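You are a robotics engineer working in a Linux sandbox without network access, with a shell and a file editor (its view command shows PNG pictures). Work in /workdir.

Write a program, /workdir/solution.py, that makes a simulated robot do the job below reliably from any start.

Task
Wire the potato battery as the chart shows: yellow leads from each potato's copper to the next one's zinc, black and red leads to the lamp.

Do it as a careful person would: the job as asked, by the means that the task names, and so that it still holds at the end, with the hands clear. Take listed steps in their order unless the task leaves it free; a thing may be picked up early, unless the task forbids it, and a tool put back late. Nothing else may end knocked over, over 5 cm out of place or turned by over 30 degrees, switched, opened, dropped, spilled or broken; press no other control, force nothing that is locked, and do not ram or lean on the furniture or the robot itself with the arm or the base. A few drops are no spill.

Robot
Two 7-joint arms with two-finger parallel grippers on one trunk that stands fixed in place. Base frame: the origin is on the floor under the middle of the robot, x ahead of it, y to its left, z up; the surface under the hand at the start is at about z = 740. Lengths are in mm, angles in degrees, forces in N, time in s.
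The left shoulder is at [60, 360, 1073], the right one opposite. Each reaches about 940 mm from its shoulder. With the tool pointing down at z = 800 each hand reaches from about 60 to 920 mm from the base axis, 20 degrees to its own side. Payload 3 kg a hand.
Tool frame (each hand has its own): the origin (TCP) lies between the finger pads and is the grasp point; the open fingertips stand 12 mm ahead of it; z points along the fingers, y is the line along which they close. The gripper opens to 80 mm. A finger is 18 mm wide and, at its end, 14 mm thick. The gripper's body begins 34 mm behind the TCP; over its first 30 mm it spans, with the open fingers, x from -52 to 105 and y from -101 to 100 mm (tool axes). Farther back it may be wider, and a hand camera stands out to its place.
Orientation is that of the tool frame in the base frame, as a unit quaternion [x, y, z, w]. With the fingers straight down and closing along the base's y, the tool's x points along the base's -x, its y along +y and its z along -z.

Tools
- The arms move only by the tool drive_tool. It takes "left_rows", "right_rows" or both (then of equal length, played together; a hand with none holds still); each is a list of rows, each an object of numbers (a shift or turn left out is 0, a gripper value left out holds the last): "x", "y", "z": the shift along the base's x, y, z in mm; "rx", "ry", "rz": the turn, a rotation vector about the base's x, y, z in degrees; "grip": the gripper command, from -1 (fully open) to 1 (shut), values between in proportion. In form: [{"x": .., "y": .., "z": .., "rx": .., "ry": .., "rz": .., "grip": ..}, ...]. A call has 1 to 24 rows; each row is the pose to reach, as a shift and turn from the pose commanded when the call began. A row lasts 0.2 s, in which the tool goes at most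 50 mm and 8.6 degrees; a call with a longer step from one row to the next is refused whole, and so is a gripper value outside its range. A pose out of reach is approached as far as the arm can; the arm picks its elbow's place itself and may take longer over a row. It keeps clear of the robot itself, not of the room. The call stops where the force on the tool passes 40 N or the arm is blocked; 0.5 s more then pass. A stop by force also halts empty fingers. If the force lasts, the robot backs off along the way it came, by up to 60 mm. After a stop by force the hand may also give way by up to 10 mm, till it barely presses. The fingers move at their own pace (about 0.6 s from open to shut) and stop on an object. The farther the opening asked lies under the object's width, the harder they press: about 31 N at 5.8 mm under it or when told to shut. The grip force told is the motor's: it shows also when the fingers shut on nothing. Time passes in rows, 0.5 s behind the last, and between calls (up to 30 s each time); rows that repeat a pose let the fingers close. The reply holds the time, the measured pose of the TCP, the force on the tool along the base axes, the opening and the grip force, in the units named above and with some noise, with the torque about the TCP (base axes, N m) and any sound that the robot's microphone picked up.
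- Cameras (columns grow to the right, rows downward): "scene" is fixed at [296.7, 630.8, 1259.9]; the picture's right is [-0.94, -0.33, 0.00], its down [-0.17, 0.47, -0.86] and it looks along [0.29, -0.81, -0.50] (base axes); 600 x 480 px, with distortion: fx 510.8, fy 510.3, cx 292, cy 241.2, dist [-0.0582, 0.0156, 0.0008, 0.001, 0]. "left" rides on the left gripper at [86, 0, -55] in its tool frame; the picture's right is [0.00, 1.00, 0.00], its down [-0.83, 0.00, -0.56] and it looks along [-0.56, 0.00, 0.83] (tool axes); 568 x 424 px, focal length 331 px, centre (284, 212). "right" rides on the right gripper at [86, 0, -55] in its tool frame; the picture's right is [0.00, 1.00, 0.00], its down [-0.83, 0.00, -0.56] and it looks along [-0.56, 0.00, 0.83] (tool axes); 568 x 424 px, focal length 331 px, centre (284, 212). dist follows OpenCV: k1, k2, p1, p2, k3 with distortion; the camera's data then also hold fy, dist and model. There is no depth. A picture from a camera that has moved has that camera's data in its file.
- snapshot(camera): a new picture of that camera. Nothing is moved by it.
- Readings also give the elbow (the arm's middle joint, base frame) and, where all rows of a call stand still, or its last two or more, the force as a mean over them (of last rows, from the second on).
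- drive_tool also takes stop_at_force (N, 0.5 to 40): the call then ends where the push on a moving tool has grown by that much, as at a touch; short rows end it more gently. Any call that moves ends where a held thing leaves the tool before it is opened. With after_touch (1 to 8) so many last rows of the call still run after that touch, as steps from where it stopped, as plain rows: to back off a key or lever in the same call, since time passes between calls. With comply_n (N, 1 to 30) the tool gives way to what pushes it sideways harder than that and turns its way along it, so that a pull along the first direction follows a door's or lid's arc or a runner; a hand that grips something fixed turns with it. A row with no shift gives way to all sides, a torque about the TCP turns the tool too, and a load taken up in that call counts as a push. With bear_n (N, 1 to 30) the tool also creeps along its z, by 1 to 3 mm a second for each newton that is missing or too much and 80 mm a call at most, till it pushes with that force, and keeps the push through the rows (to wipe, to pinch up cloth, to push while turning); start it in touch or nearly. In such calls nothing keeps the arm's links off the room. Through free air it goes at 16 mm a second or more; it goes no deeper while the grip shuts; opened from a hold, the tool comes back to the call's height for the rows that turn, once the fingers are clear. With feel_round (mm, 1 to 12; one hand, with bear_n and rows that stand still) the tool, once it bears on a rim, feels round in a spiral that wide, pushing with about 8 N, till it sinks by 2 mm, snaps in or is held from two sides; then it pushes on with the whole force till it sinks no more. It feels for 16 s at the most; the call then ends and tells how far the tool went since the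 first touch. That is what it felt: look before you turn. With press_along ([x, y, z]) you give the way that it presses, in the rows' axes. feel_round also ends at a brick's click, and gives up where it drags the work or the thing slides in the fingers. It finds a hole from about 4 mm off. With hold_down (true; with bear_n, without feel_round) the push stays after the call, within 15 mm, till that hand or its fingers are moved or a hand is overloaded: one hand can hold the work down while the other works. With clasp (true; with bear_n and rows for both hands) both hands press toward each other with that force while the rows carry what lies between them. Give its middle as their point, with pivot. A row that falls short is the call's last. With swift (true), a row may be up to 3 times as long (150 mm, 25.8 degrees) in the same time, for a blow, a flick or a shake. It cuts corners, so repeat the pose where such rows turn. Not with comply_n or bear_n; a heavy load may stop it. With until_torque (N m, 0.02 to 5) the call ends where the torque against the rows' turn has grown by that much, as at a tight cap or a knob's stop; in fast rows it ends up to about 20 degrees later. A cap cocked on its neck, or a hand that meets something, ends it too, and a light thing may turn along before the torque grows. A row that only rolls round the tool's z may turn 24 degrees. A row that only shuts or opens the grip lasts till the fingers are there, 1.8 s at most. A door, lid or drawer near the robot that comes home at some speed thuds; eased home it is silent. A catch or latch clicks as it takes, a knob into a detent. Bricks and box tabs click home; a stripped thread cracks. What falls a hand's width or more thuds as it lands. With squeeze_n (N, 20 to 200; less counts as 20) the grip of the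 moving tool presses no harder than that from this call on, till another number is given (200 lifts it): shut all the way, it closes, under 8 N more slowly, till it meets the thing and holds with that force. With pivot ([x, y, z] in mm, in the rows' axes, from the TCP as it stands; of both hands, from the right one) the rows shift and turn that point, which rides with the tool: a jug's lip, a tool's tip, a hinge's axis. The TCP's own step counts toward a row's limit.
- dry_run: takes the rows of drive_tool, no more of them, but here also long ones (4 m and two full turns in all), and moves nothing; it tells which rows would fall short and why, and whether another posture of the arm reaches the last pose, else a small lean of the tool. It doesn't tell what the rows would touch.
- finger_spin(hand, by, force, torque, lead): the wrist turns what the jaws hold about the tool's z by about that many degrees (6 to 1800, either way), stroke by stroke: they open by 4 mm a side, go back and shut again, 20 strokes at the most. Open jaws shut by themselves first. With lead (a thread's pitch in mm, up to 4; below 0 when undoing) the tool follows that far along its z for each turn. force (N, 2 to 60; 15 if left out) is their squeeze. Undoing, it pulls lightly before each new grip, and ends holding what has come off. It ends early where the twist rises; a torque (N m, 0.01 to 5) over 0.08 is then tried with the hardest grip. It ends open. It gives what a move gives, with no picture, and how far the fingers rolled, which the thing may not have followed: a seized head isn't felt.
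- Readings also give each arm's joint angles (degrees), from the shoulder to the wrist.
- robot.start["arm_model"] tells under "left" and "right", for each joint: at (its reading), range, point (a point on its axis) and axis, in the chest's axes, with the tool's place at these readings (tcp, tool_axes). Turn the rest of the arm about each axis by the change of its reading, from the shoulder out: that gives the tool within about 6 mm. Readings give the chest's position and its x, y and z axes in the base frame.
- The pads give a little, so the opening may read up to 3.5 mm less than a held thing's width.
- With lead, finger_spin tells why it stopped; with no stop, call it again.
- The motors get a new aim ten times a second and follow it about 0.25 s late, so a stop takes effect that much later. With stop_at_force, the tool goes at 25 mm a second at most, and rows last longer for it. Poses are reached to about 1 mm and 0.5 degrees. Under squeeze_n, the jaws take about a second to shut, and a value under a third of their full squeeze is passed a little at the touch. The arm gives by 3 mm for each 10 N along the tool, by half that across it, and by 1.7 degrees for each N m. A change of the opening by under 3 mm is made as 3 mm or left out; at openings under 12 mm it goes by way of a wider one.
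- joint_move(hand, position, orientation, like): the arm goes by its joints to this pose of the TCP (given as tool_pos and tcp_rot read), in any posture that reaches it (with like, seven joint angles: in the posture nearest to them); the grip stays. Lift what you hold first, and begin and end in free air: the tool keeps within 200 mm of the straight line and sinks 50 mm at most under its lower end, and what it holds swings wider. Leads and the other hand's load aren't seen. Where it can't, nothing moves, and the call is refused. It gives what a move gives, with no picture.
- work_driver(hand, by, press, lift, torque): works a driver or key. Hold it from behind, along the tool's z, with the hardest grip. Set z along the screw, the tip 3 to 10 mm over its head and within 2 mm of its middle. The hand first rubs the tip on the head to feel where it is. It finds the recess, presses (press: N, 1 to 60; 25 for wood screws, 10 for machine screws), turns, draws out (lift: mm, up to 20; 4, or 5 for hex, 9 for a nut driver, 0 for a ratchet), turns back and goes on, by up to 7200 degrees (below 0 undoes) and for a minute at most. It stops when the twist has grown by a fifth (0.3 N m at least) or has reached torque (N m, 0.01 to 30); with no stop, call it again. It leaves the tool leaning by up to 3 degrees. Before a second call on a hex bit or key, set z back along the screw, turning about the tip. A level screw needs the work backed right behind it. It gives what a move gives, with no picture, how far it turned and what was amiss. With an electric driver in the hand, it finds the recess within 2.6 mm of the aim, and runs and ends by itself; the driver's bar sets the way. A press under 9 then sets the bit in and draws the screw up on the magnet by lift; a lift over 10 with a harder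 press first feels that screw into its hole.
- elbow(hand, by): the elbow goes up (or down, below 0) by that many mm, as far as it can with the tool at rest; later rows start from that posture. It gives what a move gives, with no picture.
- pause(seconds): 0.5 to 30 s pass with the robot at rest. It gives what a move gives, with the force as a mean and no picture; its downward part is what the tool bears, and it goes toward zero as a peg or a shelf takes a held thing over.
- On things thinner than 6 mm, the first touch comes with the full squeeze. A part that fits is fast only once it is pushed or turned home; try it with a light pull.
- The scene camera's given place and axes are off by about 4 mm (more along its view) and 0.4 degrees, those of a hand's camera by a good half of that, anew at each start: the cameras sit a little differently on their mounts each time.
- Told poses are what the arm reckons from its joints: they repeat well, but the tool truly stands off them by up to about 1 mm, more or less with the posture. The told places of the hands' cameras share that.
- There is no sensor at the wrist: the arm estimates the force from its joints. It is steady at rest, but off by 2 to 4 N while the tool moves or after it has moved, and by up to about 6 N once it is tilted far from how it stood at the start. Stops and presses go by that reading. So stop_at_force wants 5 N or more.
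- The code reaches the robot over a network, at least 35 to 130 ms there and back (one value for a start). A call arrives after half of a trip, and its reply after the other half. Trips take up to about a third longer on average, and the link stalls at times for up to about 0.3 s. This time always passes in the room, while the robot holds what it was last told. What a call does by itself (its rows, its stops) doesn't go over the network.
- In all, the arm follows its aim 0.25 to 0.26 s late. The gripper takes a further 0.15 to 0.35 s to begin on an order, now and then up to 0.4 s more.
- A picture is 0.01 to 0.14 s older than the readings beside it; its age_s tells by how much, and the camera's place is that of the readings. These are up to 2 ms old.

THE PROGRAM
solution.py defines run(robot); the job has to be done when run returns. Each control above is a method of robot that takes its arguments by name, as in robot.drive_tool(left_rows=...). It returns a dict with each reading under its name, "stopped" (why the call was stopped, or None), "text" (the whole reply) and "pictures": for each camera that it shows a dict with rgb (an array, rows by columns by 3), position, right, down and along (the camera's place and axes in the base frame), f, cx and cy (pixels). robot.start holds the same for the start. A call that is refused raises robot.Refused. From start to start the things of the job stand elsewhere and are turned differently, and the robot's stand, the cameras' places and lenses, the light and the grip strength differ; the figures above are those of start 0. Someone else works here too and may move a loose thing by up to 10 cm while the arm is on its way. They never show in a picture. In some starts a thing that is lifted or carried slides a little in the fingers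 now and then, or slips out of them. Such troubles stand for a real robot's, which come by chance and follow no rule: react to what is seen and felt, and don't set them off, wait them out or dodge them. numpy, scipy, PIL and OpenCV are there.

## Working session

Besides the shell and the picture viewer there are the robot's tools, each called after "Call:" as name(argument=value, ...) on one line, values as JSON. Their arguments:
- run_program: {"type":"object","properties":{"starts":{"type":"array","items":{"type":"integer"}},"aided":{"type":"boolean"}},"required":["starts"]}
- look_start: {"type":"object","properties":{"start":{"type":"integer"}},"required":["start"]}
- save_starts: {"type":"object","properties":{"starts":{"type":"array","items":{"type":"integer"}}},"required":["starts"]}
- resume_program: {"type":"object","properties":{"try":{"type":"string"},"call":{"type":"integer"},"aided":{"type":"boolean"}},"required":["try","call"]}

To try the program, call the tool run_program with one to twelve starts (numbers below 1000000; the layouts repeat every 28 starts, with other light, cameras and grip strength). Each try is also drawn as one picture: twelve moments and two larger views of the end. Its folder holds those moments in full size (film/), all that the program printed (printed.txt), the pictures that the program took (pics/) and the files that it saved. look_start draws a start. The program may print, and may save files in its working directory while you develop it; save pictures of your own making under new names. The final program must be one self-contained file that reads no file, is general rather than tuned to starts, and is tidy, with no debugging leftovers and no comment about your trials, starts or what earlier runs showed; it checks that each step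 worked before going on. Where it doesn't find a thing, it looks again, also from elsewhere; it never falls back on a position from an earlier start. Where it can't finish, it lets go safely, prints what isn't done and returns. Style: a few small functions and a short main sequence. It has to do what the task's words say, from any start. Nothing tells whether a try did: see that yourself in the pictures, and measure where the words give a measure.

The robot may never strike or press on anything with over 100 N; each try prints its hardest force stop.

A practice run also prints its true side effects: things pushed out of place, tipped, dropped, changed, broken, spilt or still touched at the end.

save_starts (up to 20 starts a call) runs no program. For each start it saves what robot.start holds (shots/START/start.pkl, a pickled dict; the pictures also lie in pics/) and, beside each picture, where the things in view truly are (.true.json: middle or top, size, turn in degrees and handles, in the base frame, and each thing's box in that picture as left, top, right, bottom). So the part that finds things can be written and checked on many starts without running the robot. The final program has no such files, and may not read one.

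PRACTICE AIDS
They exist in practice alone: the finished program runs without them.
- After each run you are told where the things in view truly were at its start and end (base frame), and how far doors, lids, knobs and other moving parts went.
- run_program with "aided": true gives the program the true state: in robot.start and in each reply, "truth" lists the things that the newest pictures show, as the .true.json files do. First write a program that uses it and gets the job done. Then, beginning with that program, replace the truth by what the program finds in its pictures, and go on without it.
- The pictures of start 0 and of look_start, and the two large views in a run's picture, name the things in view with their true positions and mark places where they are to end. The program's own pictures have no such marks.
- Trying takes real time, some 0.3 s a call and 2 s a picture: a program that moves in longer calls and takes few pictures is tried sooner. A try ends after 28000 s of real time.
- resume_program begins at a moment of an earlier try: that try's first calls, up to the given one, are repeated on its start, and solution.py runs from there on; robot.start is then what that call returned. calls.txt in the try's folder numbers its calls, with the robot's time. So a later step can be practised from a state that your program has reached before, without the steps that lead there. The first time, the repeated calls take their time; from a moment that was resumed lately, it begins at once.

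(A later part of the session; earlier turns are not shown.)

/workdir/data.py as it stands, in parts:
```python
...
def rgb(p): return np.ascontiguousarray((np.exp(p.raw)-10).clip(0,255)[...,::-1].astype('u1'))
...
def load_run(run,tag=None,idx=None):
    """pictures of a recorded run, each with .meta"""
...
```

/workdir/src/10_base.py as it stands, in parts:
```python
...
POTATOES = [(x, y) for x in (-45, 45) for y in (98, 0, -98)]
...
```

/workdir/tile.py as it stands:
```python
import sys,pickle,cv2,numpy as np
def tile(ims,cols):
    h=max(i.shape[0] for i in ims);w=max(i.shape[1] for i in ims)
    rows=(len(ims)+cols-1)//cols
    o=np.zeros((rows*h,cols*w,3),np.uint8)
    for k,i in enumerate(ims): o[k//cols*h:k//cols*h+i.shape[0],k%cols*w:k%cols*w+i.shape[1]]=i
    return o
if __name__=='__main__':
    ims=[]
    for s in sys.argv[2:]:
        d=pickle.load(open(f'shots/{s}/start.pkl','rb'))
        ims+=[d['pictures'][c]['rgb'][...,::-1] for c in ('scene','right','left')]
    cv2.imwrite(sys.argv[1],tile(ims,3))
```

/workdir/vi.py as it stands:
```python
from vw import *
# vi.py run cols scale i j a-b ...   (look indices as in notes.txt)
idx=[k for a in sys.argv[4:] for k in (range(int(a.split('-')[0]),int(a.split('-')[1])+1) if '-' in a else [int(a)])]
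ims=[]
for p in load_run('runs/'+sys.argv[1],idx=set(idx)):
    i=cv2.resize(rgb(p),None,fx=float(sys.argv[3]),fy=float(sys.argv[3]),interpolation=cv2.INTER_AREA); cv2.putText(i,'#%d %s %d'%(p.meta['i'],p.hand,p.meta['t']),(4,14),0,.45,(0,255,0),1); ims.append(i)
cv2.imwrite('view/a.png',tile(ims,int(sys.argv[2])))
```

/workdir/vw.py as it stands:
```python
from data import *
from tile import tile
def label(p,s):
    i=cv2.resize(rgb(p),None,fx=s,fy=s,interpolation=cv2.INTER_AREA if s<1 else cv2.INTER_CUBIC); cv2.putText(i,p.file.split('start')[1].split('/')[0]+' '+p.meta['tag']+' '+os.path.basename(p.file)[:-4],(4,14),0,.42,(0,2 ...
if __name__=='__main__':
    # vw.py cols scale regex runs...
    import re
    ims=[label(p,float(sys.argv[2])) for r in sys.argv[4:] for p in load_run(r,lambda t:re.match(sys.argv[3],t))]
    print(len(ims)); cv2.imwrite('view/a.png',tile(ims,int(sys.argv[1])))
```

Call:
run_program(starts=[0,20], aided=true)

```text
start 0: the program ran to its end; ended at 2353 s after 1803 calls; force stops 0; side effects: none; picture: runs/020_start0/film.png
truly, at the start (base frame, mm): black lead middle [454.0, 121.0, 748.0]; black lamp plug middle [465.0, 39.0, 746.0], turned -12.0 degrees; zinc nail plug middle [514.0, 225.0, 746.0], turned 71.0 degrees; red lead middle [550.0, 76.0, 746.0]; red lamp plug middle [630.0, 88.0, 746.0], turned 73.0 degrees; copper strip plug middle [473.0, 96.0, 746.0], turned 88.0 degrees; yellow lead middle [716.0, 210.0, 746.0]; copper strip plug middle [654.0, 167.0, 746.0], turned 6.0 degrees; zinc nail plug middle [690.0, 181.0, 746.0], turned -176.0 degrees; yellow lead middle [424.0, -277.0, 753.0]; copper strip plug middle [430.0, -364.0, 746.0], turned 142.0 degrees; zinc nail plug middle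 [432.0, -193.0, 747.0], turned -157.0 degrees; yellow lead middle [451.0, -207.0, 755.0]; copper strip plug middle [468.0, -159.0, 746.0], turned 104.0 degrees; zinc nail plug middle [419.0, -246.0, 746.0], turned -113.0 degrees; yellow lead middle [596.0, -464.0, 755.0]
truly, at the end (base frame, mm): black lead middle [563.0, -64.0, 807.0]; black lamp plug middle [560.0, 15.0, 799.0], turned 40.0 degrees; zinc nail plug middle [560.0, -54.0, 795.0], turned -27.0 degrees; red lead middle [613.0, -46.0, 805.0]; red lamp plug middle [650.0, 15.0, 799.0], turned 20.0 degrees; copper strip plug middle [650.0, -54.0, 795.0], turned -88.0 degrees; yellow lead middle [687.0, -95.0, 796.0]; copper strip plug middle [650.0, -152.0, 796.0], turned 87.0 degrees; zinc nail plug middle [650.0, -94.0, 795.0], turned -173.0 degrees; yellow lead middle [556.0, -169.0, 819.0]; copper strip plug middle [560.0, -192.0, 795.0], turned 91.0 degrees; zinc nail plug middle [560.0, -250.0, 796.0], turned -177.0 degrees; yellow lead middle [543.0, -157.0, 804.0]; copper strip plug middle [560.0, -94.0, 795.0], turned 89.0 degrees; zinc nail plug middle [560.0, -152.0, 795.0], turned -29.0 degrees; yellow lead middle [633.0, -180.0, 804.0]
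398 s: no plug hangs clear of the rest
1304 s: no plug was seen hanging
2043 s: the hanging plug could not be caught
END 14 3 2353.4

start 20: the program ran to its end; ended at 1457 s after 1076 calls; force stops 0; side effects: pb cell1 on the floor; pb lead yellow20 a on the floor; pb lead yellow20 b on the floor; picture: runs/020_start20/film.png
truly, at the start (base frame, mm): black lead middle [363.0, -62.0, 745.0]; black lamp plug middle [365.0, -84.0, 746.0], turned -17.0 degrees; zinc nail plug middle [324.0, -52.0, 746.0], turned 165.0 degrees; red lead middle [583.0, 110.0, 767.0]; red lamp plug middle [647.0, 46.0, 746.0], turned -28.0 degrees; copper strip plug middle [507.0, 65.0, 775.0], turned -94.0 degrees; yellow lead middle [384.0, 35.0, 758.0]; copper strip plug middle [333.0, 21.0, 746.0], turned 167.0 degrees; zinc nail plug middle [402.0, 15.0, 746.0], turned -95.0 degrees; yellow lead middle [405.0, -442.0, 765.0]; copper strip plug middle [311.0, -462.0, 746.0], turned 172.0 degrees; zinc nail plug middle [529.0, -397.0, 746.0], turned 84.0 degrees; yellow lead middle [352.0, -286.0, 751.0]; copper strip plug middle [325.0, -199.0, 746.0], turned -144.0 degrees; zinc nail plug middle [351.0, -296.0, 748.0], turned 38.0 degrees; yellow lead middle [697.0, -481.0, 755.0]
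truly, at the end (base frame, mm): black lead middle [362.0, -62.0, 746.0]; black lamp plug middle [365.0, -84.0, 747.0], turned -17.0 degrees; zinc nail plug middle [324.0, -52.0, 747.0], turned 165.0 degrees; red lead middle [583.0, 110.0, 767.0]; red lamp plug middle [647.0, 46.0, 746.0], turned -28.0 degrees; copper strip plug middle [507.0, 65.0, 775.0], turned -94.0 degrees; yellow lead middle [473.0, -251.0, 821.0]; copper strip plug middle [421.0, -298.0, 774.0], turned 16.0 degrees; zinc nail plug middle [455.0, -205.0, 796.0], turned 159.0 degrees; yellow lead middle [660.0, 333.0, 22.0]; copper strip plug middle [692.0, 414.0, 36.0], turned 62.0 degrees; zinc nail plug middle [582.0, 190.0, 7.0], turned -4.0 degrees; yellow lead middle [352.0, -286.0, 751.0]; copper strip plug middle [325.0, -199.0, 747.0], turned -143.0 degrees; zinc nail plug middle [351.0, -296.0, 748.0], turned 37.0 degrees; yellow lead middle [569.0, -660.0, 758.0]
153 s: no plug hangs clear of the rest
429 s: the plug could not be handed over
596 s: the plug did not snap in
766 s: the plug did not snap in
1008 s: a move fell short (out of reach)
1172 s: the plug did not snap in
1342 s: the plug did not snap in
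1438 s: a move fell short (out of reach)
1443 s: a move fell short (out of reach)
Not done: the yellow lead between 1Cu and 2Zn
Not done: the yellow lead between 2Cu and 3Zn
Not done: the yellow lead between 3Cu and 4Zn
Not done: the yellow lead between 4Cu and 5Zn
Not done: the yellow lead between 5Cu and 6Zn
Not done: the black lead between 1Zn and black socket
Not done: the red lead between 6Cu and red socket
END 0 8 1457.4
```

```bash
cd /workdir; cut -c1-170 runs/020_start20/notes.txt | grep -v ' probe ' | head -120
```

```text
 104 #53 GRASP yellow right ['left', 'right'] None [183 -233 -32] -11
 153 #59 hang zinc 0.96 [21 25 -322] 3 zinc 0.87 [-12 -12 -240] 26
 153 #59 SETBACK no plug hangs clear of the rest
 232 #82 GRASP yellow right ['left', 'right'] None [-43 -200 -16] -18.5
 281 #88 hang copper 0.91 [-8 -18 -260] 24
 286 #91 near copper 0.83 0.57 [0.19 -0.18 -0.96] [-0.52 0.81 -0.26] err[0.7 0.2 -0.7] tilt 15/16
 286 #91 spin -35
 295 #94 near copper 0.83 0.55 [0.05 -0.27 -0.96] [-0.44 -0.87 0.22] err[0.5 -0.3 -0.6] tilt 15/16
 302 #95 hold left 11.9 0.51 [-13.4 0.01 0.15] [1 0.01] err[0.3 -0.1 0] tilt 16/16
 310 #96 hold left 11.9 0.5 [-14.4 0.05 0.6] [1 0.01] err[-0.8 0.5 0.3] tilt 49/50
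 325 #97 hold right 11.9 0.62 [0.06 0.02 6.9] [-0.01 1] err[-0.4 0.2 -1.2] tilt 49/50
 338 #100 hang zinc 0.92 [6 12 -300] 11
 342 #103 near zinc 0.84 0.53 [0.1 -0.2 -0.98] [0 0 0] err[1.2 0.8 -0.3] tilt 12/12
 348 #104 hold left 11.9 0.58 [-12.9 0.12 0.13] [1 -0.03] err[2.2 0.7 -0.8] tilt 11/12
 359 #105 hold right 12.2 0.63 [0.81 0.32 8.4] [0.02 1] err[0.6 -0.1 -0.5] tilt 1/0 yaw 89/110
 359 #106 sight None
 363 #108 hold right 12.2 0.62 [0.68 0.47 8.5] [0.02 1] err[0.4 0.1 0.6] tilt 0/1 yaw 89/110
 363 #108 felt [1.34 -0.02 -1.5] [0.71 0.46 -0.02]
 369 #110 hold right 12.2 0.62 [0.41 0.22 8.3] [0.03 1] err[-0.3 -0.2 0.5] tilt 0/1 yaw 89/109
 369 #110 felt [1.25 -0.02 -1.41] [-0.71 -0.24 0.02]
 373 #112 hold right 12.2 0.56 [0.49 0.72 7.8] [0.02 1] err[0.2 -0.1 -0.2] tilt 0/2 yaw 106/126
 373 #112 felt [0.68 -0.01 -0.74] [-0.44 -0.27 0.02]
 387 #112 push True 809 [-1.6 -0.9 14]
 391 #113 SEATED 1Cu
 392 #114 hold left 11.9 0.6 [-14.7 -0.24 1.2] [1 -0.01] err[0 0 0.1] tilt 50/51
 405 #114 regrip 13
 409 #116 hold left 11.9 0.56 [-14.8 -0.12 1.29] [1 -0] err[0.1 0.2 0.2] tilt 50/51
 415 #116 regrip 13
 419 #118 hold left 11.9 0.55 [-15.3 0.11 1.7] [1 0] err[-0.5 0.3 0.5] tilt 49/51
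 425 #118 regrip 13
 429 #119 SETBACK the plug could not be handed over
 490 #142 stands 1Cu 0.97 -1
 490 #142 PULL 1Cu
 506 #143 hold left 12.2 0.49 [-1.44 0.57 9.5] [0.01 1] err[-0.8 0.2 0.6] tilt 0/1 yaw 90/90
 533 #148 hang zinc 0.92 [-63 24 -272] 14
 537 #151 near zinc 0.84 0.56 [0.26 -0.06 -0.96] [0 0 0] err[0.5 -0.5 1.9] tilt 15/15
 543 #152 hold right 12.2 0.68 [-13.8 -0.34 -0.67] [1 0.01] err[-0.7 -0.7 -0.7] tilt 16/16
 557 #153 hold left 12.2 0.41 [-1.7 0.04 9.7] [0.01 1] err[-1.3 0.2 -0.1] tilt 0/1 yaw 90/90
 557 #154 sight None
 573 #154 push False 809.2 [-3.6 1.8 27]
 592 #154 push False 825 [-2.2 1.8 27.2]
 596 #155 SETBACK the plug did not snap in
 664 #178 stands 1Cu 0.76 -2
 664 #178 PULL 1Cu
 679 #179 hold left 12.2 0.36 [-3.5 0.2 9.5] [0 1] err[-1.1 0 -0.6] tilt 0/1 yaw 90/89
 705 #184 hang zinc 0.91 [-13 -29 -269] 17
 710 #187 near zinc 0.89 0.53 [0.13 0.3 -0.94] [0 0 0] err[0.8 -0.7 1.4] tilt 19/19
 715 #188 hold right 11.9 0.71 [-13.7 -0.31 -1.9] [1 0.01] err[-1.4 -0.6 -1.6] tilt 20/20
 728 #189 hold left 11.9 0.35 [-0.96 0.43 4.3] [-0.07 1] err[1.3 0.3 -5.3] tilt 4/1 yaw 89/89
 729 #190 hold left 11.9 0.41 [-0.69 -0.01 7.3] [-0.02 1] err[2.4 0.2 -2.6] tilt 2/3 yaw 89/89
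 729 #191 sight None
 743 #191 push False 809.5 [-1.9 2.4 24.6]
 763 #191 push False 825.4 [-2.2 2.9 28.6]
 766 #192 SETBACK the plug did not snap in
 835 #215 stands 1Cu 0.59 3
 835 #215 GRASP yellow left ['left', 'right'] copper [-174 238 -41] 1.5
 885 #221 hang zinc 0.85 [1 -35 -323] 15
 889 #224 near zinc 0.81 0.65 [-0.22 -0.09 -0.97] [0 0 0] err[-0 -0.4 1.2] tilt 13/15
 894 #225 hold right 12.2 0.67 [-14.5 -0.09 -1.7] [1 0.02] err[-2.1 -0.8 -0.7] tilt 12/14
 903 #226 hold right 12.2 0.73 [-13 -0.46 -1.05] [1 0.03] err[-0.6 -0.7 -1.1] tilt 48/51
 920 #227 hold left 12.2 0.42 [-0.26 0.1 9.4] [-0.02 1] err[0.8 -0.6 -0.4] tilt 47/51
 933 #230 hang copper 1.06 [10 -12 -297] 20
 938 #233 near copper 0.9 0.7 [-0.28 0.09 -0.96] [-0.07 0.99 0.11] err[-0.5 -1.3 1.5] tilt 16/17
 944 #234 hold right 12.2 0.61 [-13 -0.09 -0.86] [1 -0] err[-1.1 -0.5 -1.5] tilt 17/17
 958 #235 hold left 12.2 0.4 [-0.39 0.28 9.6] [0.04 1] err[0.1 0.3 -0.8] tilt 3/3
 959 #236 hold left 12.2 0.25 [-0.85 0.25 9.8] [0.05 1] err[0.2 0.7 -0.1] tilt 0/0
 959 #237 sight [-1.5 -1.7 0]
 964 #239 hold left 12.2 0.3 [-0.76 0.39 9.8] [0.05 1] err[-0.5 0.3 0.3] tilt 0/0
 964 #239 felt [0.13 0 -0.14] [-0.7 0.19 0.04]
 978 #239 push True 810.7 [-0.6 1.9 16.2]
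 982 #240 SEATED 2Zn
 983 #241 hold right 12.2 0.55 [-11.7 0.08 -0.41] [1 -0] err[-0.3 -0.7 -1.4] tilt 50/50
 999 #242 hold left 12.2 0.59 [-3.6 -0.01 12] [0.06 1] err[-1.6 -0.2 0.3] tilt 53/50
1008 #242 SETBACK a move fell short (out of reach)
1066 #265 stands 2Zn 0.63 -1
1066 #265 PULL 2Zn
1082 #266 hold left 11.9 0.28 [-1.9 0.51 8.4] [0.01 1] err[0.7 0.6 -0.8] tilt 1/2
1109 #271 hang copper 1.06 [33 13 -276] 17
1114 #274 near copper 0.88 0.71 [0.23 -0.11 -0.97] [-0.4 0.9 -0.19] err[-0.5 -0.4 1] tilt 14/15
1120 #275 hold right 12.2 0.57 [-14.2 -0.09 -0.08] [1 -0] err[-2 -0.3 -0.4] tilt 15/15
1132 #276 hold left 11.5 0.36 [-2.7 0.05 9.2] [-0.04 1] err[-1.3 0.1 -0.4] tilt 3/2
1133 #277 hold left 11.5 0.37 [-3.1 -0.42 9] [-0.01 1] err[-0.9 0.3 0.3] tilt 1/1
1133 #278 sight None
1149 #278 push False 812.5 [-5.8 1.2 24.9]
1168 #278 push False 831.4 [-6 5.6 35.4]
1172 #279 SETBACK the plug did not snap in
1236 #302 stands 1Cu 0.62 -1
1236 #302 PULL 1Cu
1252 #303 hold left 12.2 0.34 [-1.9 -0 8.5] [-0.1 1] err[1.1 0.3 -1.6] tilt 5/0 yaw 90/98
1278 #308 hang zinc 0.86 [-6 -33 -275] 16
1283 #311 near zinc 0.85 0.56 [-0.12 0.26 -0.96] [0 0 0] err[0.3 -1.6 0.9] tilt 16/16
1290 #312 hold right 11.9 0.64 [-13.3 -0.15 -0.53] [1 0] err[-1.5 -0.5 -1.4] tilt 17/16
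1301 #313 hold left 12.2 0.43 [-2.5 0.21 8.8] [-0.02 1] err[1.1 1 -1.5] tilt 4/6 yaw 89/98
1302 #314 hold left 12.2 0.36 [-2.7 0.37 9.6] [0.01 1] err[0.6 0.7 0.1] tilt 1/1 yaw 89/98
1302 #315 sight None
1319 #315 push False 809.9 [-2.5 1.8 23.4]
1338 #315 push False 825.3 [-1.8 2.3 27.9]
1342 #316 SETBACK the plug did not snap in
1408 #339 stands 1Cu 0.85 -1
1408 #339 PULL 1Cu
1423 #340 hold left 11.9 0.34 [-0.35 -1.15 9.1] [-0.03 1] err[-1.8 -0.5 -0.4] tilt 1/0 yaw 90/102
1438 #342 SETBACK a move fell short (out of reach)
1443 #344 SETBACK a move fell short (out of reach)
1457 #344 END 0 8
```

View /workdir/runs/020_start0/film.png

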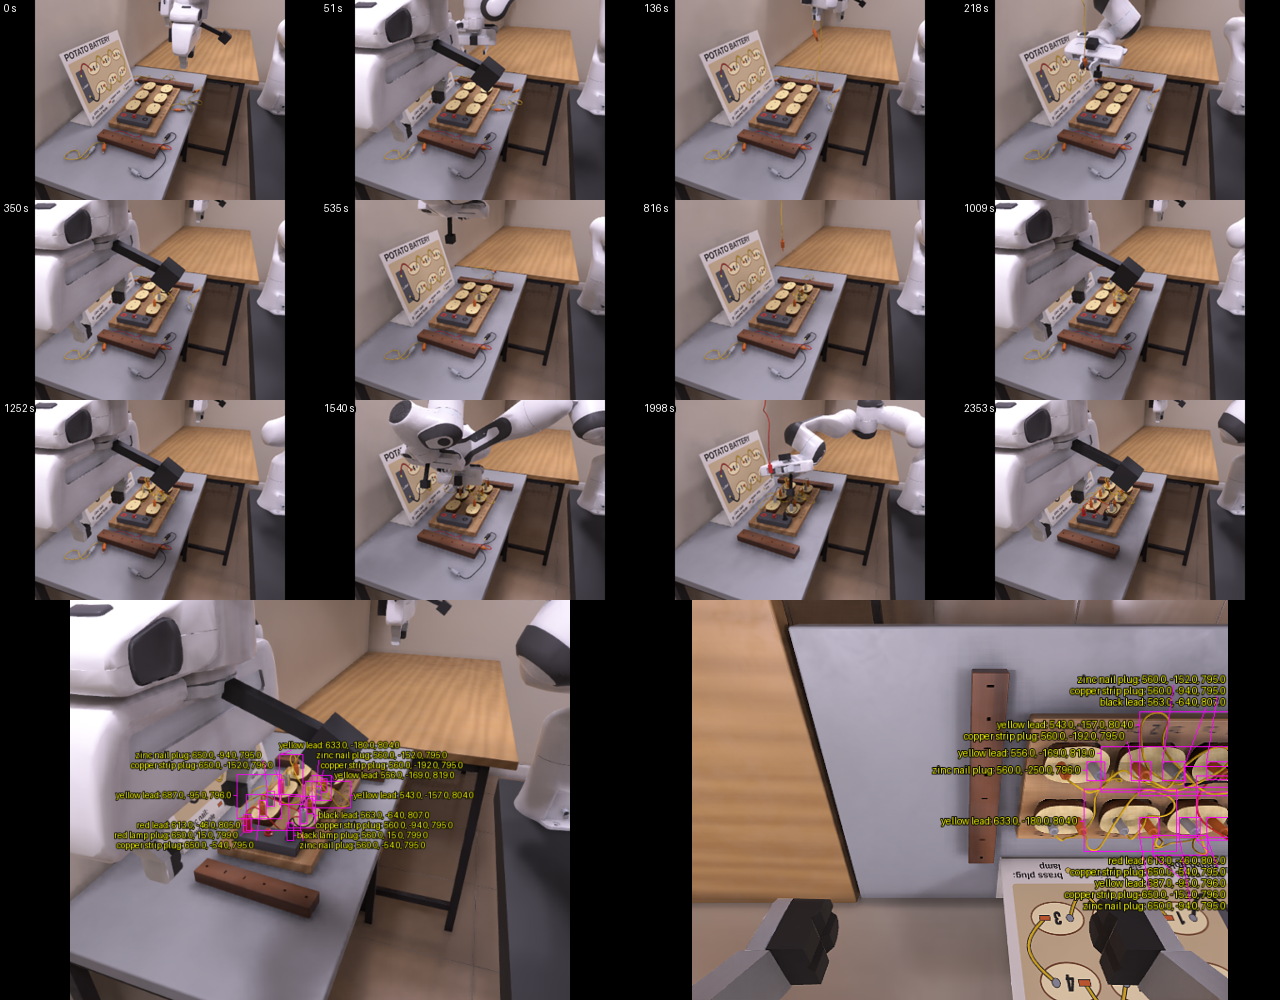

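```bash
cd /workdir; ls -l --time-style=full-iso runs/020_start0/{solution.py,state.pkl,film.png} runs/020_start20/film.png | cut -c25-; python vi.py 020_start20 4 .6 113 115 143 145 152 153 155 179
```

```text
 1333609 1970-01-01 00:00:00.000000000 +0000 runs/020_start0/film.png
   79894 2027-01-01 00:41:25.098298814 +0000 runs/020_start0/solution.py
 5071186 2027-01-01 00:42:14.988499441 +0000 runs/020_start0/state.pkl
 1337959 1970-01-01 00:00:00.000000000 +0000 runs/020_start20/film.png
```

View /workdir/view/a.png

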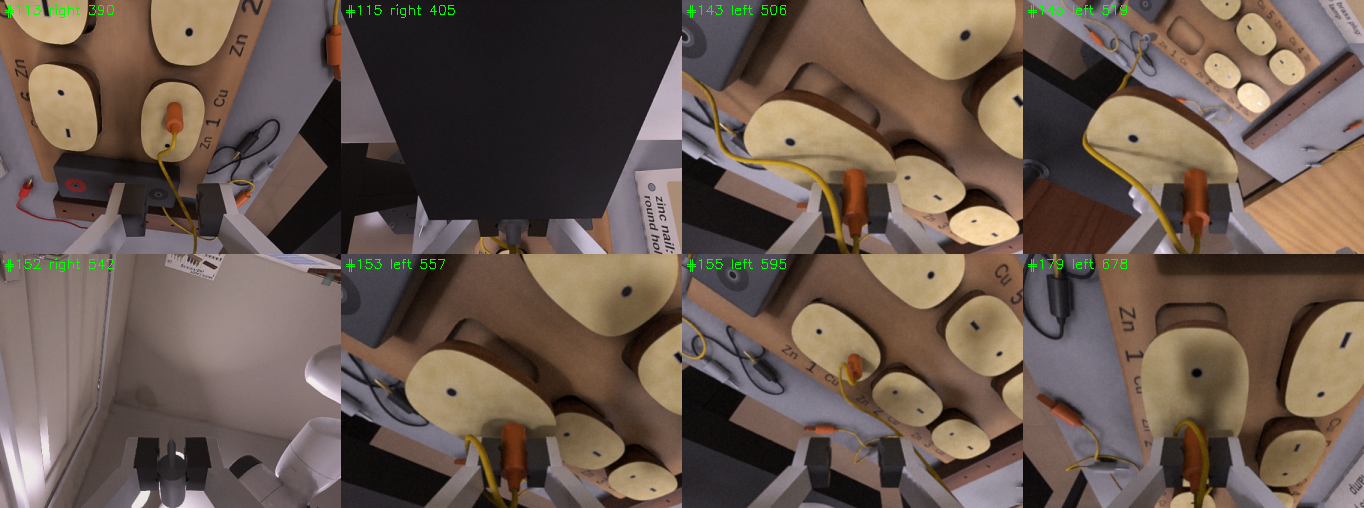

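```bash
cd /workdir
cut -c1-150 runs/020_start0/notes.txt | grep -E 'GRASP|SETBACK|hang|push|felt|sight|re[cg]|spin|WITH' | head -110; grep stands runs/020_start0/notes.txt | tail -14 | cut -d' ' -f4- | tr '\n' ';'; ls -l --time-style=full-iso runs/020_start0/notes.txt
```

```text
  98 #53 GRASP yellow left ['left', 'right'] None [-109 16 -18] -18.9
 148 #59 hang zinc 0.83 [-13 -14 -294] 17
 195 #68 hang copper 1.07 [11 -4 -299] 21
 200 #71 spin 120
 232 #77 sight [-0.42 0.42 0]
 245 #77 push True 811.5 [-1 0.4 15.7]
 276 #82 sight [-0.25 0.37 0]
 289 #82 push True 811.2 [-0.1 0 8]
 350 #104 GRASP yellow right ['right'] None [91 -232 -11] -11.4
 398 #110 hang copper 0.96 [10 -1 -167] 9 zinc 0.95 [-3 4 -165] 40
 398 #110 SETBACK no plug hangs clear of the rest
 473 #133 GRASP yellow right ['right'] None [-199 -217 -21] 15
 521 #139 hang zinc 0.94 [-0 16 -294] 15
 569 #148 hang copper 1.12 [2 9 -299] 16
 591 #155 sight [0.62 0.09 0]
 604 #155 push True 809.6 [-2.2 -1 16.4]
 638 #161 sight None
 643 #163 felt [1.6 -0.02 -1.7] [2.4 -0.73 -0.17]
 646 #165 felt [2.5 -0.04 -2.8] [3 -0.72 -0.11]
 651 #167 felt [1.6 -0.04 -1.8] [2.4 -0.78 -0.28]
 656 #169 felt [-0.32 0 0.37] [-3.1 -0.43 0.47]
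 670 #169 push True 807.8 [1.1 0.5 20]
 728 #191 GRASP yellow right ['right'] None [35 -439 -32] 45.4
 777 #197 hang zinc 0.92 [17 -6 -276] 28
 822 #206 hang copper 1.06 [9 10 -276] 22
 826 #209 spin -50
 853 #215 sight [0.43 0.24 0]
 856 #217 felt [1.5 -0.02 -1.7] [2 -0.69 -0.45]
 859 #219 felt [1.08 -0.02 -1.19] [-1.9 -0.31 0.38]
 864 #221 felt [-0.07 -0 0.09] [-1.7 -0.14 0.23]
 868 #223 felt [0.49 -0.02 -0.52] [-2 -0.54 0.13]
 884 #223 push True 808.1 [-1.4 1.4 19.9]
 916 #229 sight None
 921 #231 felt [2.2 -0.04 -2.4] [2.5 -0.51 -0]
 926 #233 felt [-0.1 0 0.11] [-3.5 -0.17 0.15]
 942 #233 push True 808.6 [-1.2 0.6 23.7]
1001 #255 GRASP yellow right ['right'] copper [-27 -266 -41] 26.5
1053 #261 hang zinc 0.94 [-31 13 -335] 24
1102 #270 hang copper 1.04 [0 4 -298] 4
1106 #273 spin 85
1136 #281 sight [0.66 -0.1 0]
1150 #281 push True 808.9 [0.9 0.2 14.9]
1182 #286 sight [0.47 -0.2 0]
1196 #286 push True 809.7 [-1.5 -0.3 13]
1252 #308 GRASP yellow left ['right'] None [88 326 -41] 30
1299 #314 hang
1304 #317 hang
1304 #317 SETBACK no plug was seen hanging
1376 #340 GRASP yellow left ['right'] None [132 441 -37] 30
1425 #346 hang zinc 0.89 [20 -1 -274] 12
1454 #353 hang copper 1.08 [9 42 -319] 27
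1458 #356 spin -75
1512 #365 hang zinc 0.98 [20 17 -290] 17
1532 #371 sight [0.42 -0.24 0]
1546 #371 push True 810.4 [0 -0.7 15.3]
1578 #376 sight [0.49 -0.23 0]
1591 #376 push True 808.1 [2 1.5 16.6]
1650 #398 GRASP black left ['left', 'right'] None [-168 322 -37] 58
1700 #404 hang black 0.94 [4 -18 -192] 22
1711 #408 recatch 11.8
1722 #411 hang black 0.69 [6 -23 -199] 22 zinc 0.87 [1 19 -129] 25
1769 #420 hang zinc 0.96 [5 -6 -298] 16
1779 #424 recatch 12
1789 #427 hang zinc 0.96 [5 -7 -299] 17
1811 #433 sight [-0.25 0.76 0]
1823 #433 push True 813.5 [-0.8 0.6 11.3]
1854 #438 sight [-0.08 0.64 0]
1867 #438 push True 810.8 [0.1 0.2 13.8]
1927 #460 GRASP red left ['left', 'right'] None [-168 266 -43] 83.9
1969 #466 hang red 0.84 [3 -5 -318] 23
1981 #470 recatch 12
1990 #473 hang red 1.08 [2 -1 -317] 20
2001 #477 recatch 12
2010 #480 hang red 1.11 [2 -2 -317] 19
2021 #484 recatch 12
2030 #487 hang red 0.91 [3 1 -318] 13
2041 #491 recatch 12
2043 #491 SETBACK the hanging plug could not be caught
2116 #514 GRASP red left ['left', 'right'] None [-114 413 -39] 30
2164 #520 hang copper 1.01 [15 -11 -298] 23
2168 #523 spin 45
2219 #532 hang red 1.06 [5 -10 -288] 19
2239 #538 sight [-0.12 0.41 0]
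2251 #538 push True 811.3 [-2 1.2 10.3]
2283 #543 sight [-0.26 0.25 0]
2295 #543 push True 814.1 [0 0.5 12.7]
1Cu 0.9 -2;2Zn 0.48 -1;2Cu 0.87 -2;3Zn 0.57 -1;3Cu 1 0;4Zn 0.65 -2;4Cu 0.99 -1;5Zn 0.56 -1;5Cu 0.98 -1;6Zn 0.65 -2;1Zn 0.74 0;black socket 0.69 -1;6Cu 0.95 -1;red socket 0.75 1;-rw-r--r-- 1 agent agent 16453 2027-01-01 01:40:21.110506624 +0000 runs/020_start0/notes.txt
```

```bash
cd /workdir; awk '($1>=636 && $1<=671)||($1>=850 && $1<=885)||($1>=915 && $1<=943)' runs/020_start0/notes.txt | cut -c1-130; awk '($1>=1700 && $1<=1790)||($1>=1969 && $1<=2010)' runs/020_start0/notes.txt | grep -E 'near|hold' | cut -c1-130; python vi.py 020_start0 4 .6 310 311 312 315 408 424 469 470
```

```text
 637 #159 hold right 12 0.48 [0.44 -1.28 10.4] [0.08 1] err[-0.8 -0.8 1.4] tilt 4/3 yaw 90/83
 638 #160 hold right 12 0.56 [2.2 -1.34 9] [0.06 1] err[0.7 -0.7 -0.4] tilt 1/1 yaw 90/83
 638 #161 sight None
 641 #161 probe 6 2.5 [-1.6 0.3 9.3]
 642 #161 probe 8 2.7 [-2.6 0.1 14]
 643 #161 probe 10 3.1 [-1.4 -1.2 18]
 643 #163 hold right 12 0.59 [4.1 -1.13 7.4] [0.04 1] err[3 -1.2 -2.2] tilt 1/2 yaw 90/85
 643 #163 felt [1.6 -0.02 -1.7] [2.4 -0.73 -0.17]
 646 #163 probe 6 0.87 [-3.9 -2.9 12.2]
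 646 #165 hold right 12.2 0.61 [3.3 -1.28 7.7] [0.12 0.99] err[2 -1.7 -0.8] tilt 4/7 yaw 90/86
 646 #165 felt [2.5 -0.04 -2.8] [3 -0.72 -0.11]
 651 #165 probe 6 1.5 [0.2 -1.2 10.4]
 651 #167 hold right 12 0.56 [3.1 -1.47 7.9] [0.15 0.99] err[1.5 -1.5 -1.1] tilt 1/2 yaw 105/101
 651 #167 felt [1.6 -0.04 -1.8] [2.4 -0.78 -0.28]
 656 #167 probe 6 -1.8 [-2.2 0.2 18]
 656 #169 hold right 12 0.64 [2.2 -1.39 7.9] [0.17 0.99] err[0.4 -1.2 0.1] tilt 1/1 yaw 74/69
 656 #169 felt [-0.32 0 0.37] [-3.1 -0.43 0.47]
 660 #169 probe 6 2.9 [0.6 0.4 4.9]
 661 #169 probe 8 3.1 [-1.5 -2.1 10.2]
 662 #169 probe 10 3.4 [-2.5 -2 14.1]
 663 #169 probe 12 6.5 [1 0.5 11.4]
 664 #169 probe 14 8.8 [0.9 -1.1 11.8]
 670 #169 push True 807.8 [1.1 0.5 20]
 853 #214 hold right 12 0.4 [-1.25 -1.01 10] [0.22 0.98] 
 853 #215 sight [0.43 0.24 0]
 856 #215 probe 6 1.6 [-3.1 1.1 8.5]
 856 #217 hold right 12 0.41 [-0.78 -1.33 9.7] [0.2 0.98] 
 856 #217 felt [1.5 -0.02 -1.7] [2 -0.69 -0.45]
 859 #217 probe 6 0.24 [-4.5 0 13.2]
 859 #219 hold right 12 0.42 [0.03 -1.37 8.9] [0.13 0.99] 
 859 #219 felt [1.08 -0.02 -1.19] [-1.9 -0.31 0.38]
 864 #219 probe 6 -0.44 [-4.3 1.1 13.8]
 864 #221 hold right 12 0.52 [1.9 -1.04 8.1] [0.06 1] 
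 864 #221 felt [-0.07 -0 0.09] [-1.7 -0.14 0.23]
 868 #221 probe 6 0.2 [-3.3 -1.1 11.4]
 868 #223 hold right 12 0.55 [0.83 -1.14 8.5] [0.04 1] 
 868 #223 felt [0.49 -0.02 -0.52] [-2 -0.54 0.13]
 874 #223 probe 6 4.6 [-0.4 2 5.4]
 875 #223 probe 8 5.3 [-1.3 2.5 7.8]
 876 #223 probe 10 6 [-2.6 2.2 8.5]
 876 #223 probe 12 10 [-4.1 2.5 5.6]
 884 #223 push True 808.1 [-1.4 1.4 19.9]
 915 #227 hold right 12 0.57 [3.8 -0.88 7] [-0.01 1] 
 916 #228 hold right 12 0.62 [3.9 -1.48 6.9] [0.01 1] 
 916 #229 sight None
 921 #229 probe 6 1.6 [-2.9 -1.5 9.7]
 921 #231 hold right 12 0.66 [3 -1 7.8] [0.04 1] 
 921 #231 felt [2.2 -0.04 -2.4] [2.5 -0.51 -0]
 926 #231 probe 6 -2.4 [-4.4 0.1 20.2]
 926 #233 hold right 12.2 0.62 [2.4 -1.1 7.7] [0.04 1] 
 926 #233 felt [-0.1 0 0.11] [-3.5 -0.17 0.15]
 932 #233 probe 6 2.6 [-3.9 -1.1 9.9]
 933 #233 probe 8 3.3 [-4.9 -0.8 12.9]
 934 #233 probe 10 3.9 [-5.9 -1.6 15.6]
 935 #233 probe 12 7.3 [-5 -1.2 12.9]
 942 #233 push True 808.6 [-1.2 0.6 23.7]
1705 #407 near black 0.88 0.75 [0.29 -0.18 -0.94] [0 0 0] err[0.8 0 -0.3] tilt 19/20
1711 #408 hold right 11.8 0.54 [-17.3 -1.25 3.1] [0.99 -0.13] err[-2.3 -1 2.7] tilt 24/22
1726 #414 near black 0.87 0.74 [0.29 -0.18 -0.94] [0 0 0] err[1 0.3 0.1] tilt 19/20
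1732 #415 hold right 11.8 0.54 [-15.8 -1.35 2.8] [0.99 -0.13] err[-1.5 -1.5 2.1] tilt 24/22
1739 #416 hold right 11.8 0.53 [-7.6 -1.27 -0.79] [0.99 -0.14] err[7.4 -1 -1.8] tilt 58/51
1756 #417 hold left 12 0.7 [-1.6 -0.22 10.5] [-0.09 1] err[-2 -0 2] tilt 52/51
1774 #423 near zinc 0.84 0.59 [0.17 0.2 -0.97] [0 0 0] err[1.7 0.1 0.1] tilt 15/14
1779 #424 hold right 12 0.55 [-6.2 -1.33 -1.7] [0.99 -0.13] err[7.8 -1.5 -2.6] tilt 11/15
1975 #469 near red 0.96 0.67 [-0.23 0.24 -0.94] [0 0 0] err[2.2 -0.6 0.5] tilt 19/19
1981 #470 hold right 12 0.55 [-6.5 -0.84 1.28] [0.96 -0.29] err[6.3 -1.1 0.2] tilt 13/18
1995 #476 near red 0.97 0.67 [-0.23 0.24 -0.94] [0 0 0] err[2.1 -0.2 0.6] tilt 19/19
2001 #477 hold right 12 0.53 [-8.1 -1.06 -0.77] [0.99 -0.12] err[4.3 -1.1 -0.9] tilt 14/19
```

View /workdir/view/a.png

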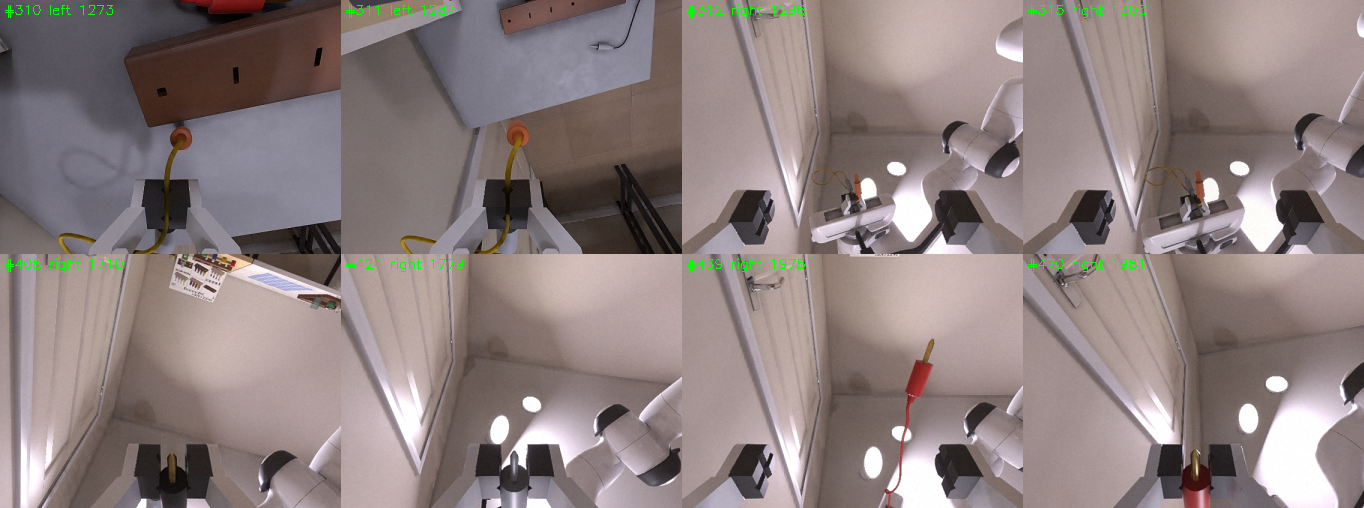

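```bash
cd /workdir; cat > t13.py <<'E'
from vw import *
ims=[]
for r,idx in (('020_start0',(161,229,214,217)),('020_start20',(106,115,237))):
    for p in load_run('runs/'+r,idx=idx):
        i=cv2.resize(rgb(p)[150:,224:344],None,fx=2,fy=2,interpolation=cv2.INTER_CUBIC); i=np.clip(i*(2.5 if p.meta['i']==115 else 1.1),0,255).astype('u1'); cv2.putText(i,str(p.meta['i']),(4,14),0,.5,(0,255,0),1); ims.append(i)
cv2.imwrite('view/a.png',tile(ims,7))
E
python t13.py
```

```text
(no output)
```

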